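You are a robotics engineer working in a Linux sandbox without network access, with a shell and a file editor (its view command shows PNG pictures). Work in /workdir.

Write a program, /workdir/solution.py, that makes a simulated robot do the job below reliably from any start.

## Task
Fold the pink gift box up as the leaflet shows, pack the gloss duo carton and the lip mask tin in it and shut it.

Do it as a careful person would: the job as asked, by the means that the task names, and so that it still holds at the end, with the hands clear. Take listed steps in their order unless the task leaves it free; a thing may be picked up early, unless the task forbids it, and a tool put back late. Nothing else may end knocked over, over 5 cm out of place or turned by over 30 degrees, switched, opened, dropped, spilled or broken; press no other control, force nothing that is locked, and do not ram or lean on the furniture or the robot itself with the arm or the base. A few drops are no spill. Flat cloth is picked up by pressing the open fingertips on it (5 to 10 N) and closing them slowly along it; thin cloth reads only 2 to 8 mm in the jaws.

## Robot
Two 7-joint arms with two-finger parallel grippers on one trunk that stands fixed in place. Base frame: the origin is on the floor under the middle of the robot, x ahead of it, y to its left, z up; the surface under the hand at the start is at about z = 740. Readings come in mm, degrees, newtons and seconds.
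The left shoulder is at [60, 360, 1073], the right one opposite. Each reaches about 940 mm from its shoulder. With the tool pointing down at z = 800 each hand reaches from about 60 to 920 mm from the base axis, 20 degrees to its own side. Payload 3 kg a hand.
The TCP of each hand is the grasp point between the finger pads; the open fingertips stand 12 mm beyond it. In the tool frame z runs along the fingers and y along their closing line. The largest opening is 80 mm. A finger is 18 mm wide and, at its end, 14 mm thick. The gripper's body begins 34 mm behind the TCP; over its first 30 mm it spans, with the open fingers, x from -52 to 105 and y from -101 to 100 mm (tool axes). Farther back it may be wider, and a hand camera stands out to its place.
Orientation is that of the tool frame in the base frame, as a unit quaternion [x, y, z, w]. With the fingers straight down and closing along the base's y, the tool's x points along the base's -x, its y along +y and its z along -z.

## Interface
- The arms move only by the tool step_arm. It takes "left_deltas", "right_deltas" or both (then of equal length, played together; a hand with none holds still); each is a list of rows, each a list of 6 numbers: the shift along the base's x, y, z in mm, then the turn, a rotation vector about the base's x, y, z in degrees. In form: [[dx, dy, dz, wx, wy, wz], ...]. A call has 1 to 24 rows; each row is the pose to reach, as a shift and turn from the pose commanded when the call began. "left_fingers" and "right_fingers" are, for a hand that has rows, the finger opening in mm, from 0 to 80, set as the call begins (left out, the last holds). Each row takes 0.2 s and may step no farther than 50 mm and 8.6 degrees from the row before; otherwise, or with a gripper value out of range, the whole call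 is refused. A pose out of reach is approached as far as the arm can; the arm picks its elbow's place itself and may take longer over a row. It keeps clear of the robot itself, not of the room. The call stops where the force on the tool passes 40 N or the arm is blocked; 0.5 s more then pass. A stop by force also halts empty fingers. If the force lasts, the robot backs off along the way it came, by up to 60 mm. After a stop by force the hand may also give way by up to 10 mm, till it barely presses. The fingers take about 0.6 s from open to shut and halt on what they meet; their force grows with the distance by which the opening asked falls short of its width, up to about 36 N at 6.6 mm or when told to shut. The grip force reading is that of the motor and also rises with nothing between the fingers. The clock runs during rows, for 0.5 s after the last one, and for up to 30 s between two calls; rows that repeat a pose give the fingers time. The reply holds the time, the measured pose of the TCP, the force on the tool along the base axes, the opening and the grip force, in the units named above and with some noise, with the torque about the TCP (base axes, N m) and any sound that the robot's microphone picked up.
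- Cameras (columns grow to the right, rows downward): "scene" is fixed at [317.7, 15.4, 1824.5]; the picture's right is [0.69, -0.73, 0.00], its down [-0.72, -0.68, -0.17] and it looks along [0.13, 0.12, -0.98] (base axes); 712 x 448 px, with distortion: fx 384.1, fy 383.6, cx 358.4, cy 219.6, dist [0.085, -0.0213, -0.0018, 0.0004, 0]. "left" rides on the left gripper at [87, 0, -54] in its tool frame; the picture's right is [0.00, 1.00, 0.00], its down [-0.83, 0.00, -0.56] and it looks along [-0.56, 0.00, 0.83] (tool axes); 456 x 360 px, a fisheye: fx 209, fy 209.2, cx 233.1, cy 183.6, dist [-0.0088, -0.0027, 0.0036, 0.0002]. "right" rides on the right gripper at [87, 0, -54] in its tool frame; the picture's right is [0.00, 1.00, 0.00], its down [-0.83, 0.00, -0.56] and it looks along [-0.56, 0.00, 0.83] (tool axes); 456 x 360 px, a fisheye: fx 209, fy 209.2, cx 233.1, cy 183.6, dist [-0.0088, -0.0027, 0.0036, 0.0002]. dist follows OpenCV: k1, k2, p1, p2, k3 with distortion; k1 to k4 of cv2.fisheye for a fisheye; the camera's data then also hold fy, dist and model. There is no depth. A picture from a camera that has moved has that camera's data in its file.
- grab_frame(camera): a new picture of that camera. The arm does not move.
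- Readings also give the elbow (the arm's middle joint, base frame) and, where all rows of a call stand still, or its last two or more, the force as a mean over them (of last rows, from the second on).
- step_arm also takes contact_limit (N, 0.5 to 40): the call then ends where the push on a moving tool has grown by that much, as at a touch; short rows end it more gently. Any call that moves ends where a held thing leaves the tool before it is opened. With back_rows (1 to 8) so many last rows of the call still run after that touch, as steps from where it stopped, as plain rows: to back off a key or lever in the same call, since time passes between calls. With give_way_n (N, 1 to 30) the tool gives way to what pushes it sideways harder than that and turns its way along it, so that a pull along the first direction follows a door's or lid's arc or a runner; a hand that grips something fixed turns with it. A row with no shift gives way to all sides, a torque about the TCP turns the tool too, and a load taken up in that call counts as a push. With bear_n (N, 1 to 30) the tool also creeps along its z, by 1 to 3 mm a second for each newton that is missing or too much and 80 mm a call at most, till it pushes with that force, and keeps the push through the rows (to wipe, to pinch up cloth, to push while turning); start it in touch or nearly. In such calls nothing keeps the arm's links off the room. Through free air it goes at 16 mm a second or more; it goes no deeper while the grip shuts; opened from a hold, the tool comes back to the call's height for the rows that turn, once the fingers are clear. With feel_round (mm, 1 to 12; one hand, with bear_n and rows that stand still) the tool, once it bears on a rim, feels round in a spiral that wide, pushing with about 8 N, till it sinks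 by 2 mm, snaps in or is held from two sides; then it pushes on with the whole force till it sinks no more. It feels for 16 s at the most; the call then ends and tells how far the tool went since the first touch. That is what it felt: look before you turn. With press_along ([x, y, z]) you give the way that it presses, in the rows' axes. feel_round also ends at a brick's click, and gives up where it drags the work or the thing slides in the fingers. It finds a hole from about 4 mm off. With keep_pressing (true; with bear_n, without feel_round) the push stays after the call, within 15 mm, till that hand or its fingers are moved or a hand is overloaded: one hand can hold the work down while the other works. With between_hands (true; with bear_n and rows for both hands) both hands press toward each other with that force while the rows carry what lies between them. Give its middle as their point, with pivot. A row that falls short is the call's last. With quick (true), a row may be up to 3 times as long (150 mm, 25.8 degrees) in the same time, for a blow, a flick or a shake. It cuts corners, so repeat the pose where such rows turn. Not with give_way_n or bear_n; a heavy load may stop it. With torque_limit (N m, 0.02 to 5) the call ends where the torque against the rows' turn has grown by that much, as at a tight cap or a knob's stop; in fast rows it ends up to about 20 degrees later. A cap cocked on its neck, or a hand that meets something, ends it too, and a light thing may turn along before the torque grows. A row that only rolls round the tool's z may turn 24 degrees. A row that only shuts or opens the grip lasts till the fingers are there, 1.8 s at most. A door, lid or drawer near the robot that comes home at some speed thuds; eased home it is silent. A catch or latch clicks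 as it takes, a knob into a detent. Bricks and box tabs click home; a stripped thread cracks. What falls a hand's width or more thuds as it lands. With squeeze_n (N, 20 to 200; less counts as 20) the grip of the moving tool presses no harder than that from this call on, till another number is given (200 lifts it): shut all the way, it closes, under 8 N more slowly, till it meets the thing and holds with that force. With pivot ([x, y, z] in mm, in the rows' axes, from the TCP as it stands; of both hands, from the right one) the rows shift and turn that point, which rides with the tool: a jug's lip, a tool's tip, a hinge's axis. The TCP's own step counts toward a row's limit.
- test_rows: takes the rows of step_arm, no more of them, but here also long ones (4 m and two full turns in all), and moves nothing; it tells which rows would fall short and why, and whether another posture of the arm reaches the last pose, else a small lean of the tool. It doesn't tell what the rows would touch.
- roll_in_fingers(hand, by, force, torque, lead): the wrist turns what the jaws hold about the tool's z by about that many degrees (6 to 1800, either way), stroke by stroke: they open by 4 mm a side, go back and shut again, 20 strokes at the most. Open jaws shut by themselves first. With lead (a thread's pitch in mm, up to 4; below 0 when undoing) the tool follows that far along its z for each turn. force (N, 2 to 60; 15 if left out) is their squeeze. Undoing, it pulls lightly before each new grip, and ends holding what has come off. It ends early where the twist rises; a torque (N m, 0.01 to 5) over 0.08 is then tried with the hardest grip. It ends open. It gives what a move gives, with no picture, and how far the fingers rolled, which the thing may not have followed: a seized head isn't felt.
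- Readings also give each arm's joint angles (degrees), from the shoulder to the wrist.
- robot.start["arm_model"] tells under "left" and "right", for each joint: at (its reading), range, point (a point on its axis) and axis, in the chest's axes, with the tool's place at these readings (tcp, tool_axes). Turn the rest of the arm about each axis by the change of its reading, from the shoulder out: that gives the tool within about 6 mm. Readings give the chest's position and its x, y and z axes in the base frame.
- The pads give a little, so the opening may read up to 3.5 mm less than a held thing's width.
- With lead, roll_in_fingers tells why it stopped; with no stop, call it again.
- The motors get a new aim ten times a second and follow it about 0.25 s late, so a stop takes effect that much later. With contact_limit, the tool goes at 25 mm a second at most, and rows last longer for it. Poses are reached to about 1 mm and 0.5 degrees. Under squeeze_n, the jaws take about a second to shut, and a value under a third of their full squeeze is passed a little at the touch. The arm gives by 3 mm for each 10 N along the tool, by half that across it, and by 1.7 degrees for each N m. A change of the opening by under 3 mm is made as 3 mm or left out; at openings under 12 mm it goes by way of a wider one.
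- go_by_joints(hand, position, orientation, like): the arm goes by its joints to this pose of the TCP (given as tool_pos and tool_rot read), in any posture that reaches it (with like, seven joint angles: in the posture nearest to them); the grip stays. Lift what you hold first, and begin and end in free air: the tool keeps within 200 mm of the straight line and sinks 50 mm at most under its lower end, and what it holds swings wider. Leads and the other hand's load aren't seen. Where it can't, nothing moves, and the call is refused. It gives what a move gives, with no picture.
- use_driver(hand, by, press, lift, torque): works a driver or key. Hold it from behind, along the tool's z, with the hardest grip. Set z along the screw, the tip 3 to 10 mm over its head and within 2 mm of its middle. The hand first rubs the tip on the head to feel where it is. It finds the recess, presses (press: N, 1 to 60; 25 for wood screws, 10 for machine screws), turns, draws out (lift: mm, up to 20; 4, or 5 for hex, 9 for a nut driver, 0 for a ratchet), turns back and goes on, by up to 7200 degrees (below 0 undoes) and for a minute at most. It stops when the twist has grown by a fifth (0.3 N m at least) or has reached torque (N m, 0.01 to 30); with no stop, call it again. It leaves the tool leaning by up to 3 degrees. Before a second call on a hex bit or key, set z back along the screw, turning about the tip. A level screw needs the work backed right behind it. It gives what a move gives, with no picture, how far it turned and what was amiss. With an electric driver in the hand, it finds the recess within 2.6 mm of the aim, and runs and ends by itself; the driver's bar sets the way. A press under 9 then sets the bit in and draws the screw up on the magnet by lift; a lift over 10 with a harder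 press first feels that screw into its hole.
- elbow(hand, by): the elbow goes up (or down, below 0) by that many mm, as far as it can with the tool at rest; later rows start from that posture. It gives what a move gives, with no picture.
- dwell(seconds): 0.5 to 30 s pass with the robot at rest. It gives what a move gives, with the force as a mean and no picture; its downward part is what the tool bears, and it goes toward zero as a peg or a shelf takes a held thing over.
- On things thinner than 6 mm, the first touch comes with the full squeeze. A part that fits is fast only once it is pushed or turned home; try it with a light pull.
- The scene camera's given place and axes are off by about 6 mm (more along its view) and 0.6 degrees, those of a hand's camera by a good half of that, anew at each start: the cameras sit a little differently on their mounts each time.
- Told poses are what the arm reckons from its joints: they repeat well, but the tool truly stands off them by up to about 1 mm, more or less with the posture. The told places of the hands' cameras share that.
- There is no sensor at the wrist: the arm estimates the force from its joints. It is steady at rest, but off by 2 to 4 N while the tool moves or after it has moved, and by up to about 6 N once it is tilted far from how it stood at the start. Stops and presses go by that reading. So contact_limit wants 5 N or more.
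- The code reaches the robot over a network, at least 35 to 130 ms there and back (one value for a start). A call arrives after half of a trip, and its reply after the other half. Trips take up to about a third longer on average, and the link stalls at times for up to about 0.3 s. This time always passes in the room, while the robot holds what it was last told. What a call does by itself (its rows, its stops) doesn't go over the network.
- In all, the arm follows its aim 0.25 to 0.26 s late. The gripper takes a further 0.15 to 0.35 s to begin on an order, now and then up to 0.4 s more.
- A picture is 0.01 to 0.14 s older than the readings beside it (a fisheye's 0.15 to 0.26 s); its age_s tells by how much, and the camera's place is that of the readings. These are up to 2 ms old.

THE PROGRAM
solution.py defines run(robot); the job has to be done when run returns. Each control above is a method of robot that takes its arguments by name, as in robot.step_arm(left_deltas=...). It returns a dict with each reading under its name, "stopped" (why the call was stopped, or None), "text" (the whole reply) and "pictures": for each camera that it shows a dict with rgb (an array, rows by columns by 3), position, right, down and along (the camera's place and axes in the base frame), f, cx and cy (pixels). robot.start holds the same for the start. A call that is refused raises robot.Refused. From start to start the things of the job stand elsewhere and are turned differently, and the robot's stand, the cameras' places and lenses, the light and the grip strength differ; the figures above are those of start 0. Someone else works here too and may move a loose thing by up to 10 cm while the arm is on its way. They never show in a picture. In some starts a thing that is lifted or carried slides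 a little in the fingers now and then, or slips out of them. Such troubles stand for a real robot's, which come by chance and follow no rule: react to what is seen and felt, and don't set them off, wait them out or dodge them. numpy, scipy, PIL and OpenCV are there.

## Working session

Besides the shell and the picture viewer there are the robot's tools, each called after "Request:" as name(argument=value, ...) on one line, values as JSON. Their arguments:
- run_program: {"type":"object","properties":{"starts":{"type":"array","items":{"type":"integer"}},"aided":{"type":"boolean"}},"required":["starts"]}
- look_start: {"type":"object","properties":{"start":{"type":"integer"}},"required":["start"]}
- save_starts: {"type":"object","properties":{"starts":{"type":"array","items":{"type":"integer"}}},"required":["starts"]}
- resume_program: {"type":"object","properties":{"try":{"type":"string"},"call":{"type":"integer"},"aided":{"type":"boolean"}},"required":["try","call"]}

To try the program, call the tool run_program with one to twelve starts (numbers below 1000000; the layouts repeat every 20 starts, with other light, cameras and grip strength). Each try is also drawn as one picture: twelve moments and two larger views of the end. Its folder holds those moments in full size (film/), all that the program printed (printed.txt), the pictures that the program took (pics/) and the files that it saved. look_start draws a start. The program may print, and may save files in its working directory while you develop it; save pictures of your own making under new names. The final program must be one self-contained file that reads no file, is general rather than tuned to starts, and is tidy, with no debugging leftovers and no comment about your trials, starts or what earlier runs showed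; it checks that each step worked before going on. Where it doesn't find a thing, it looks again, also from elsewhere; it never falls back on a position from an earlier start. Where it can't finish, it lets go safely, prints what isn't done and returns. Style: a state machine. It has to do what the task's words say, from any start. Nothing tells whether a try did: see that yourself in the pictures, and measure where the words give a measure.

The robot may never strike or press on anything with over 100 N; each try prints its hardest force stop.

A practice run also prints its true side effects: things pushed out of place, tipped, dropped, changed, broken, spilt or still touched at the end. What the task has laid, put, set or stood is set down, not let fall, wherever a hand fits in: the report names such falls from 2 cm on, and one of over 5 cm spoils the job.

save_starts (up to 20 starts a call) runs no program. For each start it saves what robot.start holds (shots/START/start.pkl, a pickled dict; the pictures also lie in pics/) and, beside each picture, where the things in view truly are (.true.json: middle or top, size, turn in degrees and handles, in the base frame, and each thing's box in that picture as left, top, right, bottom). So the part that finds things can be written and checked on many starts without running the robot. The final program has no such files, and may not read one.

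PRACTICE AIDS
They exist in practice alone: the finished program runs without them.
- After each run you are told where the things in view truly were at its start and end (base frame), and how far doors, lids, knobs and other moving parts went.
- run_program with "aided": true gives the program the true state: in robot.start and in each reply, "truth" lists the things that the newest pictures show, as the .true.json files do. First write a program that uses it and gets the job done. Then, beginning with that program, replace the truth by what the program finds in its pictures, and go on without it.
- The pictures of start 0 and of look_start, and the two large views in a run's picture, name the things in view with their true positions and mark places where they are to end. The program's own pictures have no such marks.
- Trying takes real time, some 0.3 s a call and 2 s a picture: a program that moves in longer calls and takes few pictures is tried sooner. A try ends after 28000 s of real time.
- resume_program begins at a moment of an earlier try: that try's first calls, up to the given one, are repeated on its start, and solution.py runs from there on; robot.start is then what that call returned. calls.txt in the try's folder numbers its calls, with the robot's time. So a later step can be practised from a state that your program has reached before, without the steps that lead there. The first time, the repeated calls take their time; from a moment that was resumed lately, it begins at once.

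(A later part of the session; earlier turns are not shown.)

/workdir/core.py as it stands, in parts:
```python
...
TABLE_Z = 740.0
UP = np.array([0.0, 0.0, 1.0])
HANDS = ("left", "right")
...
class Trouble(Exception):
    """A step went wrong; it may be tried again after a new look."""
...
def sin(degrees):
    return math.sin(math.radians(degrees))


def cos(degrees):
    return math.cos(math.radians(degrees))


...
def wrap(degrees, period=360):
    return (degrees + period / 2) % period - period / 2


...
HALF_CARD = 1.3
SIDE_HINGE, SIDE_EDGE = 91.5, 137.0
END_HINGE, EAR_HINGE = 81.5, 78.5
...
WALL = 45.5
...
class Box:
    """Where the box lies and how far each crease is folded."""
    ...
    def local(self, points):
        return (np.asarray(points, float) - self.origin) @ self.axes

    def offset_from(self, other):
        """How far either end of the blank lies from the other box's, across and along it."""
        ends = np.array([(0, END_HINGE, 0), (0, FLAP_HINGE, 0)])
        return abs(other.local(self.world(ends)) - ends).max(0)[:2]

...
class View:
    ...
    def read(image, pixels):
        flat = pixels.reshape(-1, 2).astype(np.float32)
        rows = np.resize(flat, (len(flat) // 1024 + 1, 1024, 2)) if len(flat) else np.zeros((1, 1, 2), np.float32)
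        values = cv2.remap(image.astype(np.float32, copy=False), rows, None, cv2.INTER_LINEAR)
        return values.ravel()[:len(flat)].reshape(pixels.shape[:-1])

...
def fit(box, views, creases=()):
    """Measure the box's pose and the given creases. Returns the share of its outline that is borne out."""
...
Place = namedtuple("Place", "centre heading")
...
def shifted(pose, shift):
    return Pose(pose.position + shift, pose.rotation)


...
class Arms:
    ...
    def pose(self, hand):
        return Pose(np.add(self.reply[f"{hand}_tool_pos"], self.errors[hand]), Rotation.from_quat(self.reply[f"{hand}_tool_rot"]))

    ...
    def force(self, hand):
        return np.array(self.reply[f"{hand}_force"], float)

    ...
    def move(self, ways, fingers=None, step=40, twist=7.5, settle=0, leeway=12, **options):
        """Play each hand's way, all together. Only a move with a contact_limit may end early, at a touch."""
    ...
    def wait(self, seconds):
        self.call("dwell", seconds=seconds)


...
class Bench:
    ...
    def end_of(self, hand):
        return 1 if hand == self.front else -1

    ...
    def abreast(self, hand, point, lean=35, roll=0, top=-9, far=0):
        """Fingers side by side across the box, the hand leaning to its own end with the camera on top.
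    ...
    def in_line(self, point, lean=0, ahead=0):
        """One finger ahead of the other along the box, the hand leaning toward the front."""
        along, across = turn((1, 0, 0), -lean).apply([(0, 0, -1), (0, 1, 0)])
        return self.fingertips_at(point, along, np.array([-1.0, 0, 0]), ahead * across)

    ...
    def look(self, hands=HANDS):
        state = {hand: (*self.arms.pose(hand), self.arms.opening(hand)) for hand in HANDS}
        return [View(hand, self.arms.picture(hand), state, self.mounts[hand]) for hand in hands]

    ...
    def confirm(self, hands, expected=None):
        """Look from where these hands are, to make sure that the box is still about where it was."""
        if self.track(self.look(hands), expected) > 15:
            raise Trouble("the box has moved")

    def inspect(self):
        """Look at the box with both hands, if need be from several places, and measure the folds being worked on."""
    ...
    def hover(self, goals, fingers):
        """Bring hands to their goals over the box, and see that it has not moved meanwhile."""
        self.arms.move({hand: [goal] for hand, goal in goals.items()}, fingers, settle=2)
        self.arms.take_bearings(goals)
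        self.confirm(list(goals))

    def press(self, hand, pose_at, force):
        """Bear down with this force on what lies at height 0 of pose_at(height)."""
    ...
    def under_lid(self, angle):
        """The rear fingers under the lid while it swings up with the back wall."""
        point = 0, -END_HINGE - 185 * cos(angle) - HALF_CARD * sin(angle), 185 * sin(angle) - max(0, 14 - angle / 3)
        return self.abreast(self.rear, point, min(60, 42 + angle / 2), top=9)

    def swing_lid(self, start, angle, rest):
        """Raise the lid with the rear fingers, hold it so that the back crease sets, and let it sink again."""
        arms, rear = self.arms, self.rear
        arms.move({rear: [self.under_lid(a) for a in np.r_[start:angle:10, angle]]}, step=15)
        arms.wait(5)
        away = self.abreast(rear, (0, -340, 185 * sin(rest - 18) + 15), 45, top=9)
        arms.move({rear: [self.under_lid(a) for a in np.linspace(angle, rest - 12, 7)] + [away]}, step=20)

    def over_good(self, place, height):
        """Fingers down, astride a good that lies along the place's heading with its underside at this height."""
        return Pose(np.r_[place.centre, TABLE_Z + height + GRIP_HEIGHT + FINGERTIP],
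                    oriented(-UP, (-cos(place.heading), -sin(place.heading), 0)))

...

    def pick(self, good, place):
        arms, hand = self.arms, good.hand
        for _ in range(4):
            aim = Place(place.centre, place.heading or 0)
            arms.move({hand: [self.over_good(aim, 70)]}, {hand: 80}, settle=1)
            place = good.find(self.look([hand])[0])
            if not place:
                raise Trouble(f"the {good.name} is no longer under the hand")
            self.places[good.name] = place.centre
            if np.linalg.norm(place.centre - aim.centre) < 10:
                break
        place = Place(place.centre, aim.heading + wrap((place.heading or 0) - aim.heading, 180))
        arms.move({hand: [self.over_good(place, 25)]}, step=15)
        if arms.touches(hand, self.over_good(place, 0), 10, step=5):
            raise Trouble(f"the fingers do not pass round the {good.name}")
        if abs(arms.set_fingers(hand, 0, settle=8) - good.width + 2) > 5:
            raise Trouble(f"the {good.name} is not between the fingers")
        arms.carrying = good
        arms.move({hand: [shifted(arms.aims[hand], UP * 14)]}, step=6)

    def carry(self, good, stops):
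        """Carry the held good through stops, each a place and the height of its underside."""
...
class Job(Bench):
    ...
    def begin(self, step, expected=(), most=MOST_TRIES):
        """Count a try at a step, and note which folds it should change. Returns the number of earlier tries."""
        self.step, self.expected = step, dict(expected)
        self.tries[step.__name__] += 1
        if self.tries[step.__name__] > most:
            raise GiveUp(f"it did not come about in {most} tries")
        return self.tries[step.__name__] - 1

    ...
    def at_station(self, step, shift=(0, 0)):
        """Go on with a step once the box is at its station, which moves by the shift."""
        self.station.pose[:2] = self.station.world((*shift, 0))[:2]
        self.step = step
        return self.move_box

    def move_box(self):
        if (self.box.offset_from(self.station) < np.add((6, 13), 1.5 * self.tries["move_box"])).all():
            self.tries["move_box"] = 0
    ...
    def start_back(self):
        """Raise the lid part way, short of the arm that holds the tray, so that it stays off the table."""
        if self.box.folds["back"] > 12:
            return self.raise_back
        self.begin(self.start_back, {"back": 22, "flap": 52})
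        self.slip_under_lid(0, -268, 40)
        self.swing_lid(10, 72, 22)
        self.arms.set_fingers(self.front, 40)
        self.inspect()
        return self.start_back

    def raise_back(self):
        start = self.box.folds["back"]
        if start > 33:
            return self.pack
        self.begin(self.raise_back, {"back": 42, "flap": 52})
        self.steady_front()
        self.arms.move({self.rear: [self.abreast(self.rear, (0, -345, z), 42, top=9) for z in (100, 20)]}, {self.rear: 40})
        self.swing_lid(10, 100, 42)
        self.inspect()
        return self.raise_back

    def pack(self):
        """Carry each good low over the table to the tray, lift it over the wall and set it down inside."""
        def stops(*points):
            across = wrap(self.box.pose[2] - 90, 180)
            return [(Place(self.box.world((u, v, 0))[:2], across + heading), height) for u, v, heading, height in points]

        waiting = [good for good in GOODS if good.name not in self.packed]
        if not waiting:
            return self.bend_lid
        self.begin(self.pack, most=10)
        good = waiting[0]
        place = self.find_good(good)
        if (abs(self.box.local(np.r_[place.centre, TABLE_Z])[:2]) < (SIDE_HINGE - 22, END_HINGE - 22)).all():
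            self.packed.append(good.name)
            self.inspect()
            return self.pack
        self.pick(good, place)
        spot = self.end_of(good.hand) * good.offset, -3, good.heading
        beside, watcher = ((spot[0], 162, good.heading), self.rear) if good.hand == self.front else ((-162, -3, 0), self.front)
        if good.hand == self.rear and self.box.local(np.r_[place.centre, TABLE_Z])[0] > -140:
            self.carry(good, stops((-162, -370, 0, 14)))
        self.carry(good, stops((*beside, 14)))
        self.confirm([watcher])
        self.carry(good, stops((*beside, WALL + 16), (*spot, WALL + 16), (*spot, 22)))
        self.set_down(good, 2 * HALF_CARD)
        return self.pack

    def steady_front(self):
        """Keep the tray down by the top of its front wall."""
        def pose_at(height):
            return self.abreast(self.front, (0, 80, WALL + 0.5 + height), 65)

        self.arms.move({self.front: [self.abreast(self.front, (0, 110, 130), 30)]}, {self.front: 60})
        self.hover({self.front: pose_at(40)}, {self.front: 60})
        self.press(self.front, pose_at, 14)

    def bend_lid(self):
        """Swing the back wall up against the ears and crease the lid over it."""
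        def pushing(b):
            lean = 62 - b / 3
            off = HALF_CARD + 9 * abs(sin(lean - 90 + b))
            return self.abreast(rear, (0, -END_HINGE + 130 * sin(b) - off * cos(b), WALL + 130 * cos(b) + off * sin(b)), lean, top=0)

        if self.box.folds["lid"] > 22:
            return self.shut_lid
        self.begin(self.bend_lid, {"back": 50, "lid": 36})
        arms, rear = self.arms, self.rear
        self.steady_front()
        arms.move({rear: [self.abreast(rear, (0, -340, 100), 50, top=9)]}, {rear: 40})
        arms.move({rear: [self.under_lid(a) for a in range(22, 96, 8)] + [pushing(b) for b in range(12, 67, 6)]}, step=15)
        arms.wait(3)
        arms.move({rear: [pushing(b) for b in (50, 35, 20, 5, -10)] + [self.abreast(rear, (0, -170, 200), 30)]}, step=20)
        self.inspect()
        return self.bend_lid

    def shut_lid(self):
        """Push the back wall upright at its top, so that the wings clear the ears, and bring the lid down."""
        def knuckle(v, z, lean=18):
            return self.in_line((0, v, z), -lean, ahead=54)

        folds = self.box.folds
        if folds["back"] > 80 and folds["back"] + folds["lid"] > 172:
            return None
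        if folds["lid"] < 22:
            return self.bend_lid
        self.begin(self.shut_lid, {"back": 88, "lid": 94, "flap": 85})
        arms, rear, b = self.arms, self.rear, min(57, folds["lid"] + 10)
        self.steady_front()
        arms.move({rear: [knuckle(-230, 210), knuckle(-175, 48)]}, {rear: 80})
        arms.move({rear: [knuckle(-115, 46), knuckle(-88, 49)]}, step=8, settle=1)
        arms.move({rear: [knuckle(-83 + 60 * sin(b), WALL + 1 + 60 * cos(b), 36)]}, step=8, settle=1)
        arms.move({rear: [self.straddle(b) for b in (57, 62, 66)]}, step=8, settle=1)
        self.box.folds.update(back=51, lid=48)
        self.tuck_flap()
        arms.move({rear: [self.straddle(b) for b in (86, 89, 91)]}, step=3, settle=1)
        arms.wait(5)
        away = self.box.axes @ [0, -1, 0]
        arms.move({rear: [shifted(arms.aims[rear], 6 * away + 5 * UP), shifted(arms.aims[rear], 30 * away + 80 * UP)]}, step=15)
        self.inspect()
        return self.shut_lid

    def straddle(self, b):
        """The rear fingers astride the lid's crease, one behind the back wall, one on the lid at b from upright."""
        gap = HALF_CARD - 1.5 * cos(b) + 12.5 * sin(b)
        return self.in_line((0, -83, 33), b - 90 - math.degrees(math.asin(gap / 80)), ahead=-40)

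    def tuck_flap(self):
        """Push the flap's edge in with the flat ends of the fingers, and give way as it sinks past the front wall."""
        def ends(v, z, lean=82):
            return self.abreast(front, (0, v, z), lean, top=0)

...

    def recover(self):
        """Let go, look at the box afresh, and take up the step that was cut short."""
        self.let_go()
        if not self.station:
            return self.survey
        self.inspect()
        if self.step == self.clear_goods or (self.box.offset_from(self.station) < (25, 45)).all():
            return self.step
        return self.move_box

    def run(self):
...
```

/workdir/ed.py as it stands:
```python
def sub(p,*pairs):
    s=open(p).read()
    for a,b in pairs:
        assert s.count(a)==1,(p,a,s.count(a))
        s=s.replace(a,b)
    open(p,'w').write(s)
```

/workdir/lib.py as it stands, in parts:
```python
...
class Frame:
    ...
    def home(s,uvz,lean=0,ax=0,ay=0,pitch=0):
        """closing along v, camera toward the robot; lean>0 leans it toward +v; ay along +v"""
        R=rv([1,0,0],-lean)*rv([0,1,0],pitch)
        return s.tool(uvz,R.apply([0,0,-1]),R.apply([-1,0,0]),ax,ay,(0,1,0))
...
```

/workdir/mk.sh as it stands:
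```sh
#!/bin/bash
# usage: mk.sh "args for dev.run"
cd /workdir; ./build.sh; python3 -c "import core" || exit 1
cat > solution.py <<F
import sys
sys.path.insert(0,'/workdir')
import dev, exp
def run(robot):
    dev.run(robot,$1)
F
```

```bash
cd /workdir && cat runs/077_start22/log.txt | tail -60; nproc; free -g
```

```text
[161] t=281 crease_roll (497,34,91)
  178 err[-0.6 -1.6 -0.4] moved 0 F=5/1 T=76/78 I=4/6
[178] t=312 raise_front (496,33,91)
  196 err[ 0.4 -1.  -0.4] moved 2 F=44/45 T=61/61
[196] t=345 lock_front (497,31,91)
   # 215 ['heard: click, click']
  219 err[-0.3 -0.6 -0.5] moved 1 F=90/89 T=93/82 I=97/97 sn=90/89 sf=89/89
[219] t=392 move_box (498,30,90)
[229] t=412 start_wings (484,169,90)
  232 err[-0.1 -1.5 -0.1] moved 0  1s
  240 err[-0.4 -1.6  0.3] moved 8 wn=18/16 wf=19/24
[240] t=433 fold_wings (480,172,92)
  264 err[-0.3 -0.4 -0.6] moved 4 wn=90/89 wf=95/94
[264] t=481 fold_flap (478,174,93)
  281 err[-0.9 -2.3 -0.3] moved 6 P=34/32
  287 err[-0.1 -0.7 -0.5] moved 2 P=51/52
[287] t=524 move_box (479,181,94)
[297] t=542 start_back (540,168,90)
  312 err[ 0.  -0.9  0.1] moved 1 B=26/26 P=57/52
[312] t=580 raise_back (540,167,90)
  326 err[-0.5 -0.4  0.3] moved 55 B=26/26 P=50/52 6s
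  340 err[-0.6 -0.7 -0.5] moved 57 B=26/26 P=50/51 6s
  354 err[ 0.1 -0.7  0.5] moved 56 B=26/26 P=50/52 6s
  368 err[ 0.1 -1.  -0.5] moved 1 B=42/42 P=54/52
[368] t=714 pack (537,338,91)
   # 402 ['right hand out of reach, approached as far as the arm can: row 5 (row 5: the arm is stretched; short']
!! 402 pack: a pose is out of reach [912, 621]
     402 F (29,185,152) (0,4,-1) w80 g0 L (-67,-4,67) (2,1,1) w50 g33
[402] t=774 recover (537,338,91)
   # 403 ['right hand out of reach, approached as far as the arm can: row 8 (row 8: the arm is stretched; short']
!! 403 recover: a pose is out of reach [933, 924, 627, 621]
     403 L (-68,-5,41) (3,1,2) w50 g33
   # 406 ['right hand out of reach, approached as far as the arm can: row 4 (row 4: the arm is stretched; short']
!! 406 recover: a pose is out of reach [711, 621]
     406 F (30,185,191) (0,2,-2) w80 g0 L (-69,-8,212) (2,2,0) w80 g0
   # 407 ['right hand out of reach, approached as far as the arm can: row 2 (row 2: the arm is stretched; short']
[410] t=788 move_box (537,338,91)
  420 err[-0.3 -0.4 -0.1] moved 1  2s
[420] t=808 pack (539,169,90)
   # 421 ['right hand out of reach, approached as far as the arm can: row 17 (row 17: the arm is stretched; sho']
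  425 err[-0.4 -1.  -0. ] moved 1  2s
[425] t=820 bend_lid (539,168,90)
  439 err[-0.1 -1.3 -0. ] moved 0 B=51/90 L=34/35
[439] t=848 shut_lid (539,169,90)
!! 459 shut_lid: the flap stands on the front wall [1329]
     459 F (0,126,90) (-1,5,-2) w60 g0 L (2,-45,50) (1,0,10) w80 g0
[459] t=884 recover (539,171,90)
  463 err[-0.2 -1.2  0.3] moved 3 B=88/86 L=81/83 P=31/91 3s
[463] t=891 shut_lid (541,172,90)
   # 485 ['stopped in row 4 (right hand): the force on the tool passed its limit at 40 N (the readings are from']
!! 485 shut_lid: the arm stopped in row 4 (right hand): the force on the tool passed its limit at 40 N (the readings are from a [614]
     485 F (0,125,91) (1,5,-2) w60 g0 L (0,-42,42) (1,1,2) w80 g0
[485] t=933 recover (541,171,90)
  489 err[-0.7 -0.5  0.6] moved 46 B=55/74 L=48/51 P=31/-17 10s
[489] t=940 move_box (541,217,91)
[499] t=968 shut_lid (539,170,90)
  524 err[-0.4 -0.4 -0.4] moved 2 B=39/74 L=74/54 P=85/-21
  549 err[-0.2 -1.2 -0.2] moved 2 B=40/74 L=74/54 P=85/-21
  574 err[-0.5 -1.5 -0.3] moved 2 B=40/74 L=74/55 P=85/-21
     574 F (30,186,151) (-1,3,0) w80 g0 L (28,-414,150) (2,1,0) w80 g0
2
               total        used        free      shared  buff/cache   available
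Mem:               3           0           3           0           0           3
Swap:              0           0           0
```

```bash
cd /workdir && cat > tmp/e1.py <<'E'
from ed import sub
sub('src/f_bench.py',
('''        return self.abreast(self.rear, point, min(60, 42 + angle / 2), top=9)

    def swing_lid(self, start, angle, rest):
        """Raise the lid with the rear fingers, hold it so that the back crease sets, and let it sink again."""
        arms, rear = self.arms, self.rear
        arms.move({rear: [self.under_lid(a) for a in np.r_[start:angle:10, angle]]}, step=15)
        arms.wait(5)
        away = self.abreast(rear, (0, -340, 185 * sin(rest - 18) + 15), 45, top=9)
        arms.move({rear: [self.under_lid(a) for a in np.linspace(angle, rest - 12, 7)] + [away]}, step=20)
''','''        return self.abreast(self.rear, point, np.interp(angle, [8, 22], [46, 62]), top=9)

    def behind_lid(self, angle, above=0):
        """Where the rear fingers set out to pass under the lid while it stands at this angle."""
        return shifted(self.under_lid(angle - 5), self.box.axes @ (0, -85, above))

    def swing_lid(self, start, angle, rest):
        """Raise the lid with the rear fingers, hold it so that the back crease sets, and let it sink again."""
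        arms, rear = self.arms, self.rear
        arms.move({rear: [self.under_lid(a) for a in np.r_[start:angle:10, angle]]}, step=15)
        arms.wait(5)
        arms.move({rear: [self.under_lid(a) for a in np.linspace(angle, rest - 5, 7)] + [self.behind_lid(rest)]}, step=20)

    def steady_front(self):
        """Keep the tray down by the top of its front wall."""
        def pose_at(height):
            return self.abreast(self.front, (0, 80, WALL + 0.5 + height), 65)

        self.arms.move({self.front: [self.abreast(self.front, (0, 110, 130), 30)]}, {self.front: 60})
        self.hover({self.front: pose_at(40)}, {self.front: 60})
        self.press(self.front, pose_at, 14)

    def straddle(self, b):
        """The rear fingers astride the lid's crease, one behind the back wall, one on the lid at b from upright."""
        gap = HALF_CARD - 1.5 * cos(b) + 12.5 * sin(b)
        return self.in_line((0, -83, 33), b - 90 - math.degrees(math.asin(gap / 80)), ahead=-40)

    def lower_lid(self):
        """Push the back wall upright at its top, so that the wings clear the ears, and bring the lid part way down."""
        def knuckle(v, z, lean=18):
            return self.in_line((0, v, z), -lean, ahead=54)

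        arms, rear, b = self.arms, self.rear, min(57, self.box.folds["lid"] + 10)
        arms.move({rear: [knuckle(-230, 210), knuckle(-175, 48)]}, {rear: 80})
        arms.move({rear: [knuckle(-115, 46), knuckle(-88, 49)]}, step=8, settle=1)
        arms.move({rear: [knuckle(-83 + 60 * sin(b), WALL + 1 + 60 * cos(b), 36)]}, step=8, settle=1)
        arms.move({rear: [self.straddle(b) for b in (57, 62, 66)]}, step=8, settle=1)
        self.box.folds.update(back=51, lid=48)

    def tuck_flap(self):
        """Push the flap's edge in with the flat ends of the fingers, and give way as it sinks past the front wall."""
        def ends(v, z, lean=82):
            return self.abreast(front, (0, v, z), lean, top=0)

        arms, front, rear = self.arms, self.front, self.rear
        arms.move({front: [shifted(arms.aims[front], 8 * UP), ends(116, 70, 75), ends(120, 110, 60)]}, step=12, twist=5)
        arms.move({rear: [self.straddle(70)]}, step=5, settle=2)
        held = Box(*self.box.pose, {**self.box.folds, "back": 90, "lid": 69})
        if fit(held, self.look(), ["lid", "flap"]) > 0.6:
            self.box.pose = held.pose
        idle = arms.force(rear)[2]
        arms.move({rear: [self.straddle(70)], front: [ends(102, 102)]}, step=10, twist=5)
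        arms.move({front: [ends(92, 85), ends(85, 74)]}, step=4, settle=1)
        arms.move({front: [ends(75, 66), ends(66.5, 63)]}, step=4, settle=1)
        for stops in (((72, 66.5, 61), (74, 66.5, 59), (76, 67, 58), (78, 68, 58), (80, 69, 58)),
                      ((82, 71, 58), (83, 74, 58), (84, 78, 58), (84, 84, 60))):
            arms.move({rear: [self.straddle(b) for b, _, _ in stops], front: [ends(v, z) for _, v, z in stops]}, step=15, settle=1)
        arms.move({front: [ends(110, 66), ends(125, 90, 55)]}, step=10)
        if arms.force(rear)[2] > idle + 7:
            raise Trouble("the lid does not go down freely")
'''),
('''    def pick(self, good, place):
        arms, hand = self.arms, good.hand
        for _ in range(4):
            aim = Place(place.centre, place.heading or 0)
            arms.move({hand: [self.over_good(aim, 70)]}, {hand: 80}, settle=1)
''','''    def lies_clear(self, good, place):
        """Whether a good lies in the tray where neither the wings nor the flap will come down on it."""
        slant = 0 if place.heading is None else place.heading - self.box.pose[2]
        reach = np.abs([[sin(slant), cos(slant)], [cos(slant), sin(slant)]]) @ (good.length / 2, good.width / 2)
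        return (abs(self.box.local(np.r_[place.centre, TABLE_Z])[:2] + (0, 4)) + reach < (84, 72)).all()

    def pick(self, good, place, opening=80, heading=0):
        """Grip a good, with the hand turned as little from the heading as may be, and lift it a little."""
        arms, hand = self.arms, good.hand
        for _ in range(4):
            aim = Place(place.centre, heading + wrap((place.heading or 0) - heading, 180))
            arms.move({hand: [self.over_good(aim, 70)]}, {hand: 80}, settle=1)
'''),
('''        arms.move({hand: [self.over_good(place, 25)]}, step=15)
''','''        arms.move({hand: [self.over_good(place, WALL)]}, {hand: opening}, step=15)
'''))
s=open('src/g_job.py').read()
a=s.index('    def steady_front(self):'); b=s.index('    def bend_lid(self):')
s=s[:a]+s[b:]
a=s.index('    def shut_lid(self):'); b=s.index('    def recover(self):')
s=s[:a]+'''    def shut_lid(self):
        """Tuck the flap in, unless it is in already, and press the lid home."""
        def way_off(b):
            return [shifted(self.straddle(b), self.box.axes @ shift) for shift in ((0, -6, 5), (0, -30, 80))]

        folds = self.box.folds
        if folds["back"] > 80 and folds["back"] + folds["lid"] > 172:
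            return None
        if folds["lid"] < 22:
            return self.bend_lid
        self.begin(self.shut_lid, {"back": 88, "lid": 94, "flap": 85})
        arms, rear = self.arms, self.rear
        if self.flap_is_in():
            arms.move({rear: way_off(80)[::-1]}, {rear: 80}, step=15)
        else:
            self.steady_front()
            self.lower_lid()
            self.tuck_flap()
        arms.move({rear: [self.straddle(b) for b in (86, 89, 91)]}, step=3, settle=1)
        arms.wait(5)
        arms.move({rear: way_off(91)}, step=15)
        self.inspect()
        return self.shut_lid

    def flap_is_in(self):
        """The lid springs back up unless the flap holds it."""
        return self.box.folds["back"] + self.box.folds["lid"] > 155

    def astray(self):
        """Whether the box lies too far from its station for the step in hand."""
        if self.step in (self.survey, self.clear_goods) or self.flap_is_in():
            return False
        return (self.box.offset_from(self.station) > (25, 45)).any()

'''+s[b:]
open('src/g_job.py','w').write(s)
sub('src/g_job.py',
('''        self.step, self.expected = step, dict(expected)
        self.tries''','''        self.step = step
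        if self.astray():
            raise Trouble("the box is away from its station")
        self.expected = dict(expected)
        self.tries'''),
('''        if self.step == self.clear_goods or (self.box.offset_from(self.station) < (25, 45)).all():
            return self.step
        return self.move_box
''','''        return self.move_box if self.astray() else self.step
'''),
('self.swing_lid(10, 72, 22)','self.swing_lid(10, 72, 26)'),
('''        self.arms.move({self.rear: [self.abreast(self.rear, (0, -345, z), 42, top=9) for z in (100, 20)]}, {self.rear: 40})
        self.swing_lid(10, 100, 42)
''','''        self.arms.move({self.rear: [self.behind_lid(start, 50), self.behind_lid(start)]}, {self.rear: 40})
        self.swing_lid(start - 5, 100, 42)
'''),
('''        arms.move({rear: [self.abreast(rear, (0, -340, 100), 50, top=9)]}, {rear: 40})
        arms.move({rear: [self.under_lid(a) for a in range(22, 96, 8)]''','''        arms.move({rear: [self.behind_lid(35)]}, {rear: 40})
        arms.move({rear: [self.under_lid(a) for a in range(30, 96, 8)]'''),
('''        if (abs(self.box.local(np.r_[place.centre, TABLE_Z])[:2]) < (SIDE_HINGE - 22, END_HINGE - 22)).all():
            self.packed.append(good.name)
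            self.inspect()
            return self.pack
        self.pick(good, place)
        spot = self.end_of(good.hand) * good.offset, -3, good.heading
        beside, watcher = ((spot[0], 162, good.heading), self.rear) if good.hand == self.front else ((-162, -3, 0), self.front)
        if good.hand == self.rear and self.box.local(np.r_[place.centre, TABLE_Z])[0] > -140:
            self.carry(good, stops((-162, -370, 0, 14)))
        self.carry(good, stops((*beside, 14)))
        self.confirm([watcher])
        self.carry(good, stops((*beside, WALL + 16), (*spot, WALL + 16), (*spot, 22)))
''','''        if self.lies_clear(good, place):
            self.packed.append(good.name)
            self.inspect()
            return self.pack
        u, v, _ = self.box.local(np.r_[place.centre, TABLE_Z])
        spot = self.end_of(good.hand) * good.offset, -3, good.heading
        if abs(u) < SIDE_HINGE and abs(v) < END_HINGE:
            self.pick(good, place, good.width + 18, good.heading)
        else:
            self.pick(good, place)
            if good.hand == self.rear and u > -140:
                self.carry(good, stops((-162, -370, 0, 14)))
            self.carry(good, stops((spot[0], 162, good.heading, 14) if good.hand == self.front else (-162, -3, 0, 14)))
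            self.confirm([hand for hand in HANDS if hand != good.hand])
        self.arms.move({good.hand: [shifted(self.arms.aims[good.hand], UP * (WALL + 2))]}, step=25)
        self.carry(good, stops((*spot, WALL + 16), (*spot, 22)))
'''))
E
PYTHONPATH=. python3 tmp/e1.py && ./mk.sh "echo=False" && grep -n "def pack" -A36 core.py
```

```text
1288:    def pack(self):
1289-        """Carry each good low over the table to the tray, lift it over the wall and set it down inside."""
1290-        def stops(*points):
1291-            across = wrap(self.box.pose[2] - 90, 180)
1292-            return [(Place(self.box.world((u, v, 0))[:2], across + heading), height) for u, v, heading, height in points]
1293-
1294-        waiting = [good for good in GOODS if good.name not in self.packed]
1295-        if not waiting:
1296-            return self.bend_lid
1297-        self.begin(self.pack, most=10)
1298-        good = waiting[0]
1299-        place = self.find_good(good)
1300-        if self.lies_clear(good, place):
1301-            self.packed.append(good.name)
1302-            self.inspect()
1303-            return self.pack
1304-        u, v, _ = self.box.local(np.r_[place.centre, TABLE_Z])
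1305-        spot = self.end_of(good.hand) * good.offset, -3, good.heading
1306-        if abs(u) < SIDE_HINGE and abs(v) < END_HINGE:
1307-            self.pick(good, place, good.width + 18, good.heading)
1308-        else:
1309-            self.pick(good, place)
1310-            if good.hand == self.rear and u > -140:
1311-                self.carry(good, stops((-162, -370, 0, 14)))
1312-            self.carry(good, stops((spot[0], 162, good.heading, 14) if good.hand == self.front else (-162, -3, 0, 14)))
1313-            self.confirm([hand for hand in HANDS if hand != good.hand])
1314-        self.arms.move({good.hand: [shifted(self.arms.aims[good.hand], UP * (WALL + 2))]}, step=25)
1315-        self.carry(good, stops((*spot, WALL + 16), (*spot, 22)))
1316-        self.set_down(good, 2 * HALF_CARD)
1317-        return self.pack
1318-
1319-    def bend_lid(self):
1320-        """Swing the back wall up against the ears and crease the lid over it."""
1321-        def pushing(b):
1322-            lean = 62 - b / 3
1323-            off = HALF_CARD + 9 * abs(sin(lean - 90 + b))
1324-            return self.abreast(rear, (0, -END_HINGE + 130 * sin(b) - off * cos(b), WALL + 130 * cos(b) + off * sin(b)), lean, top=0)
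```

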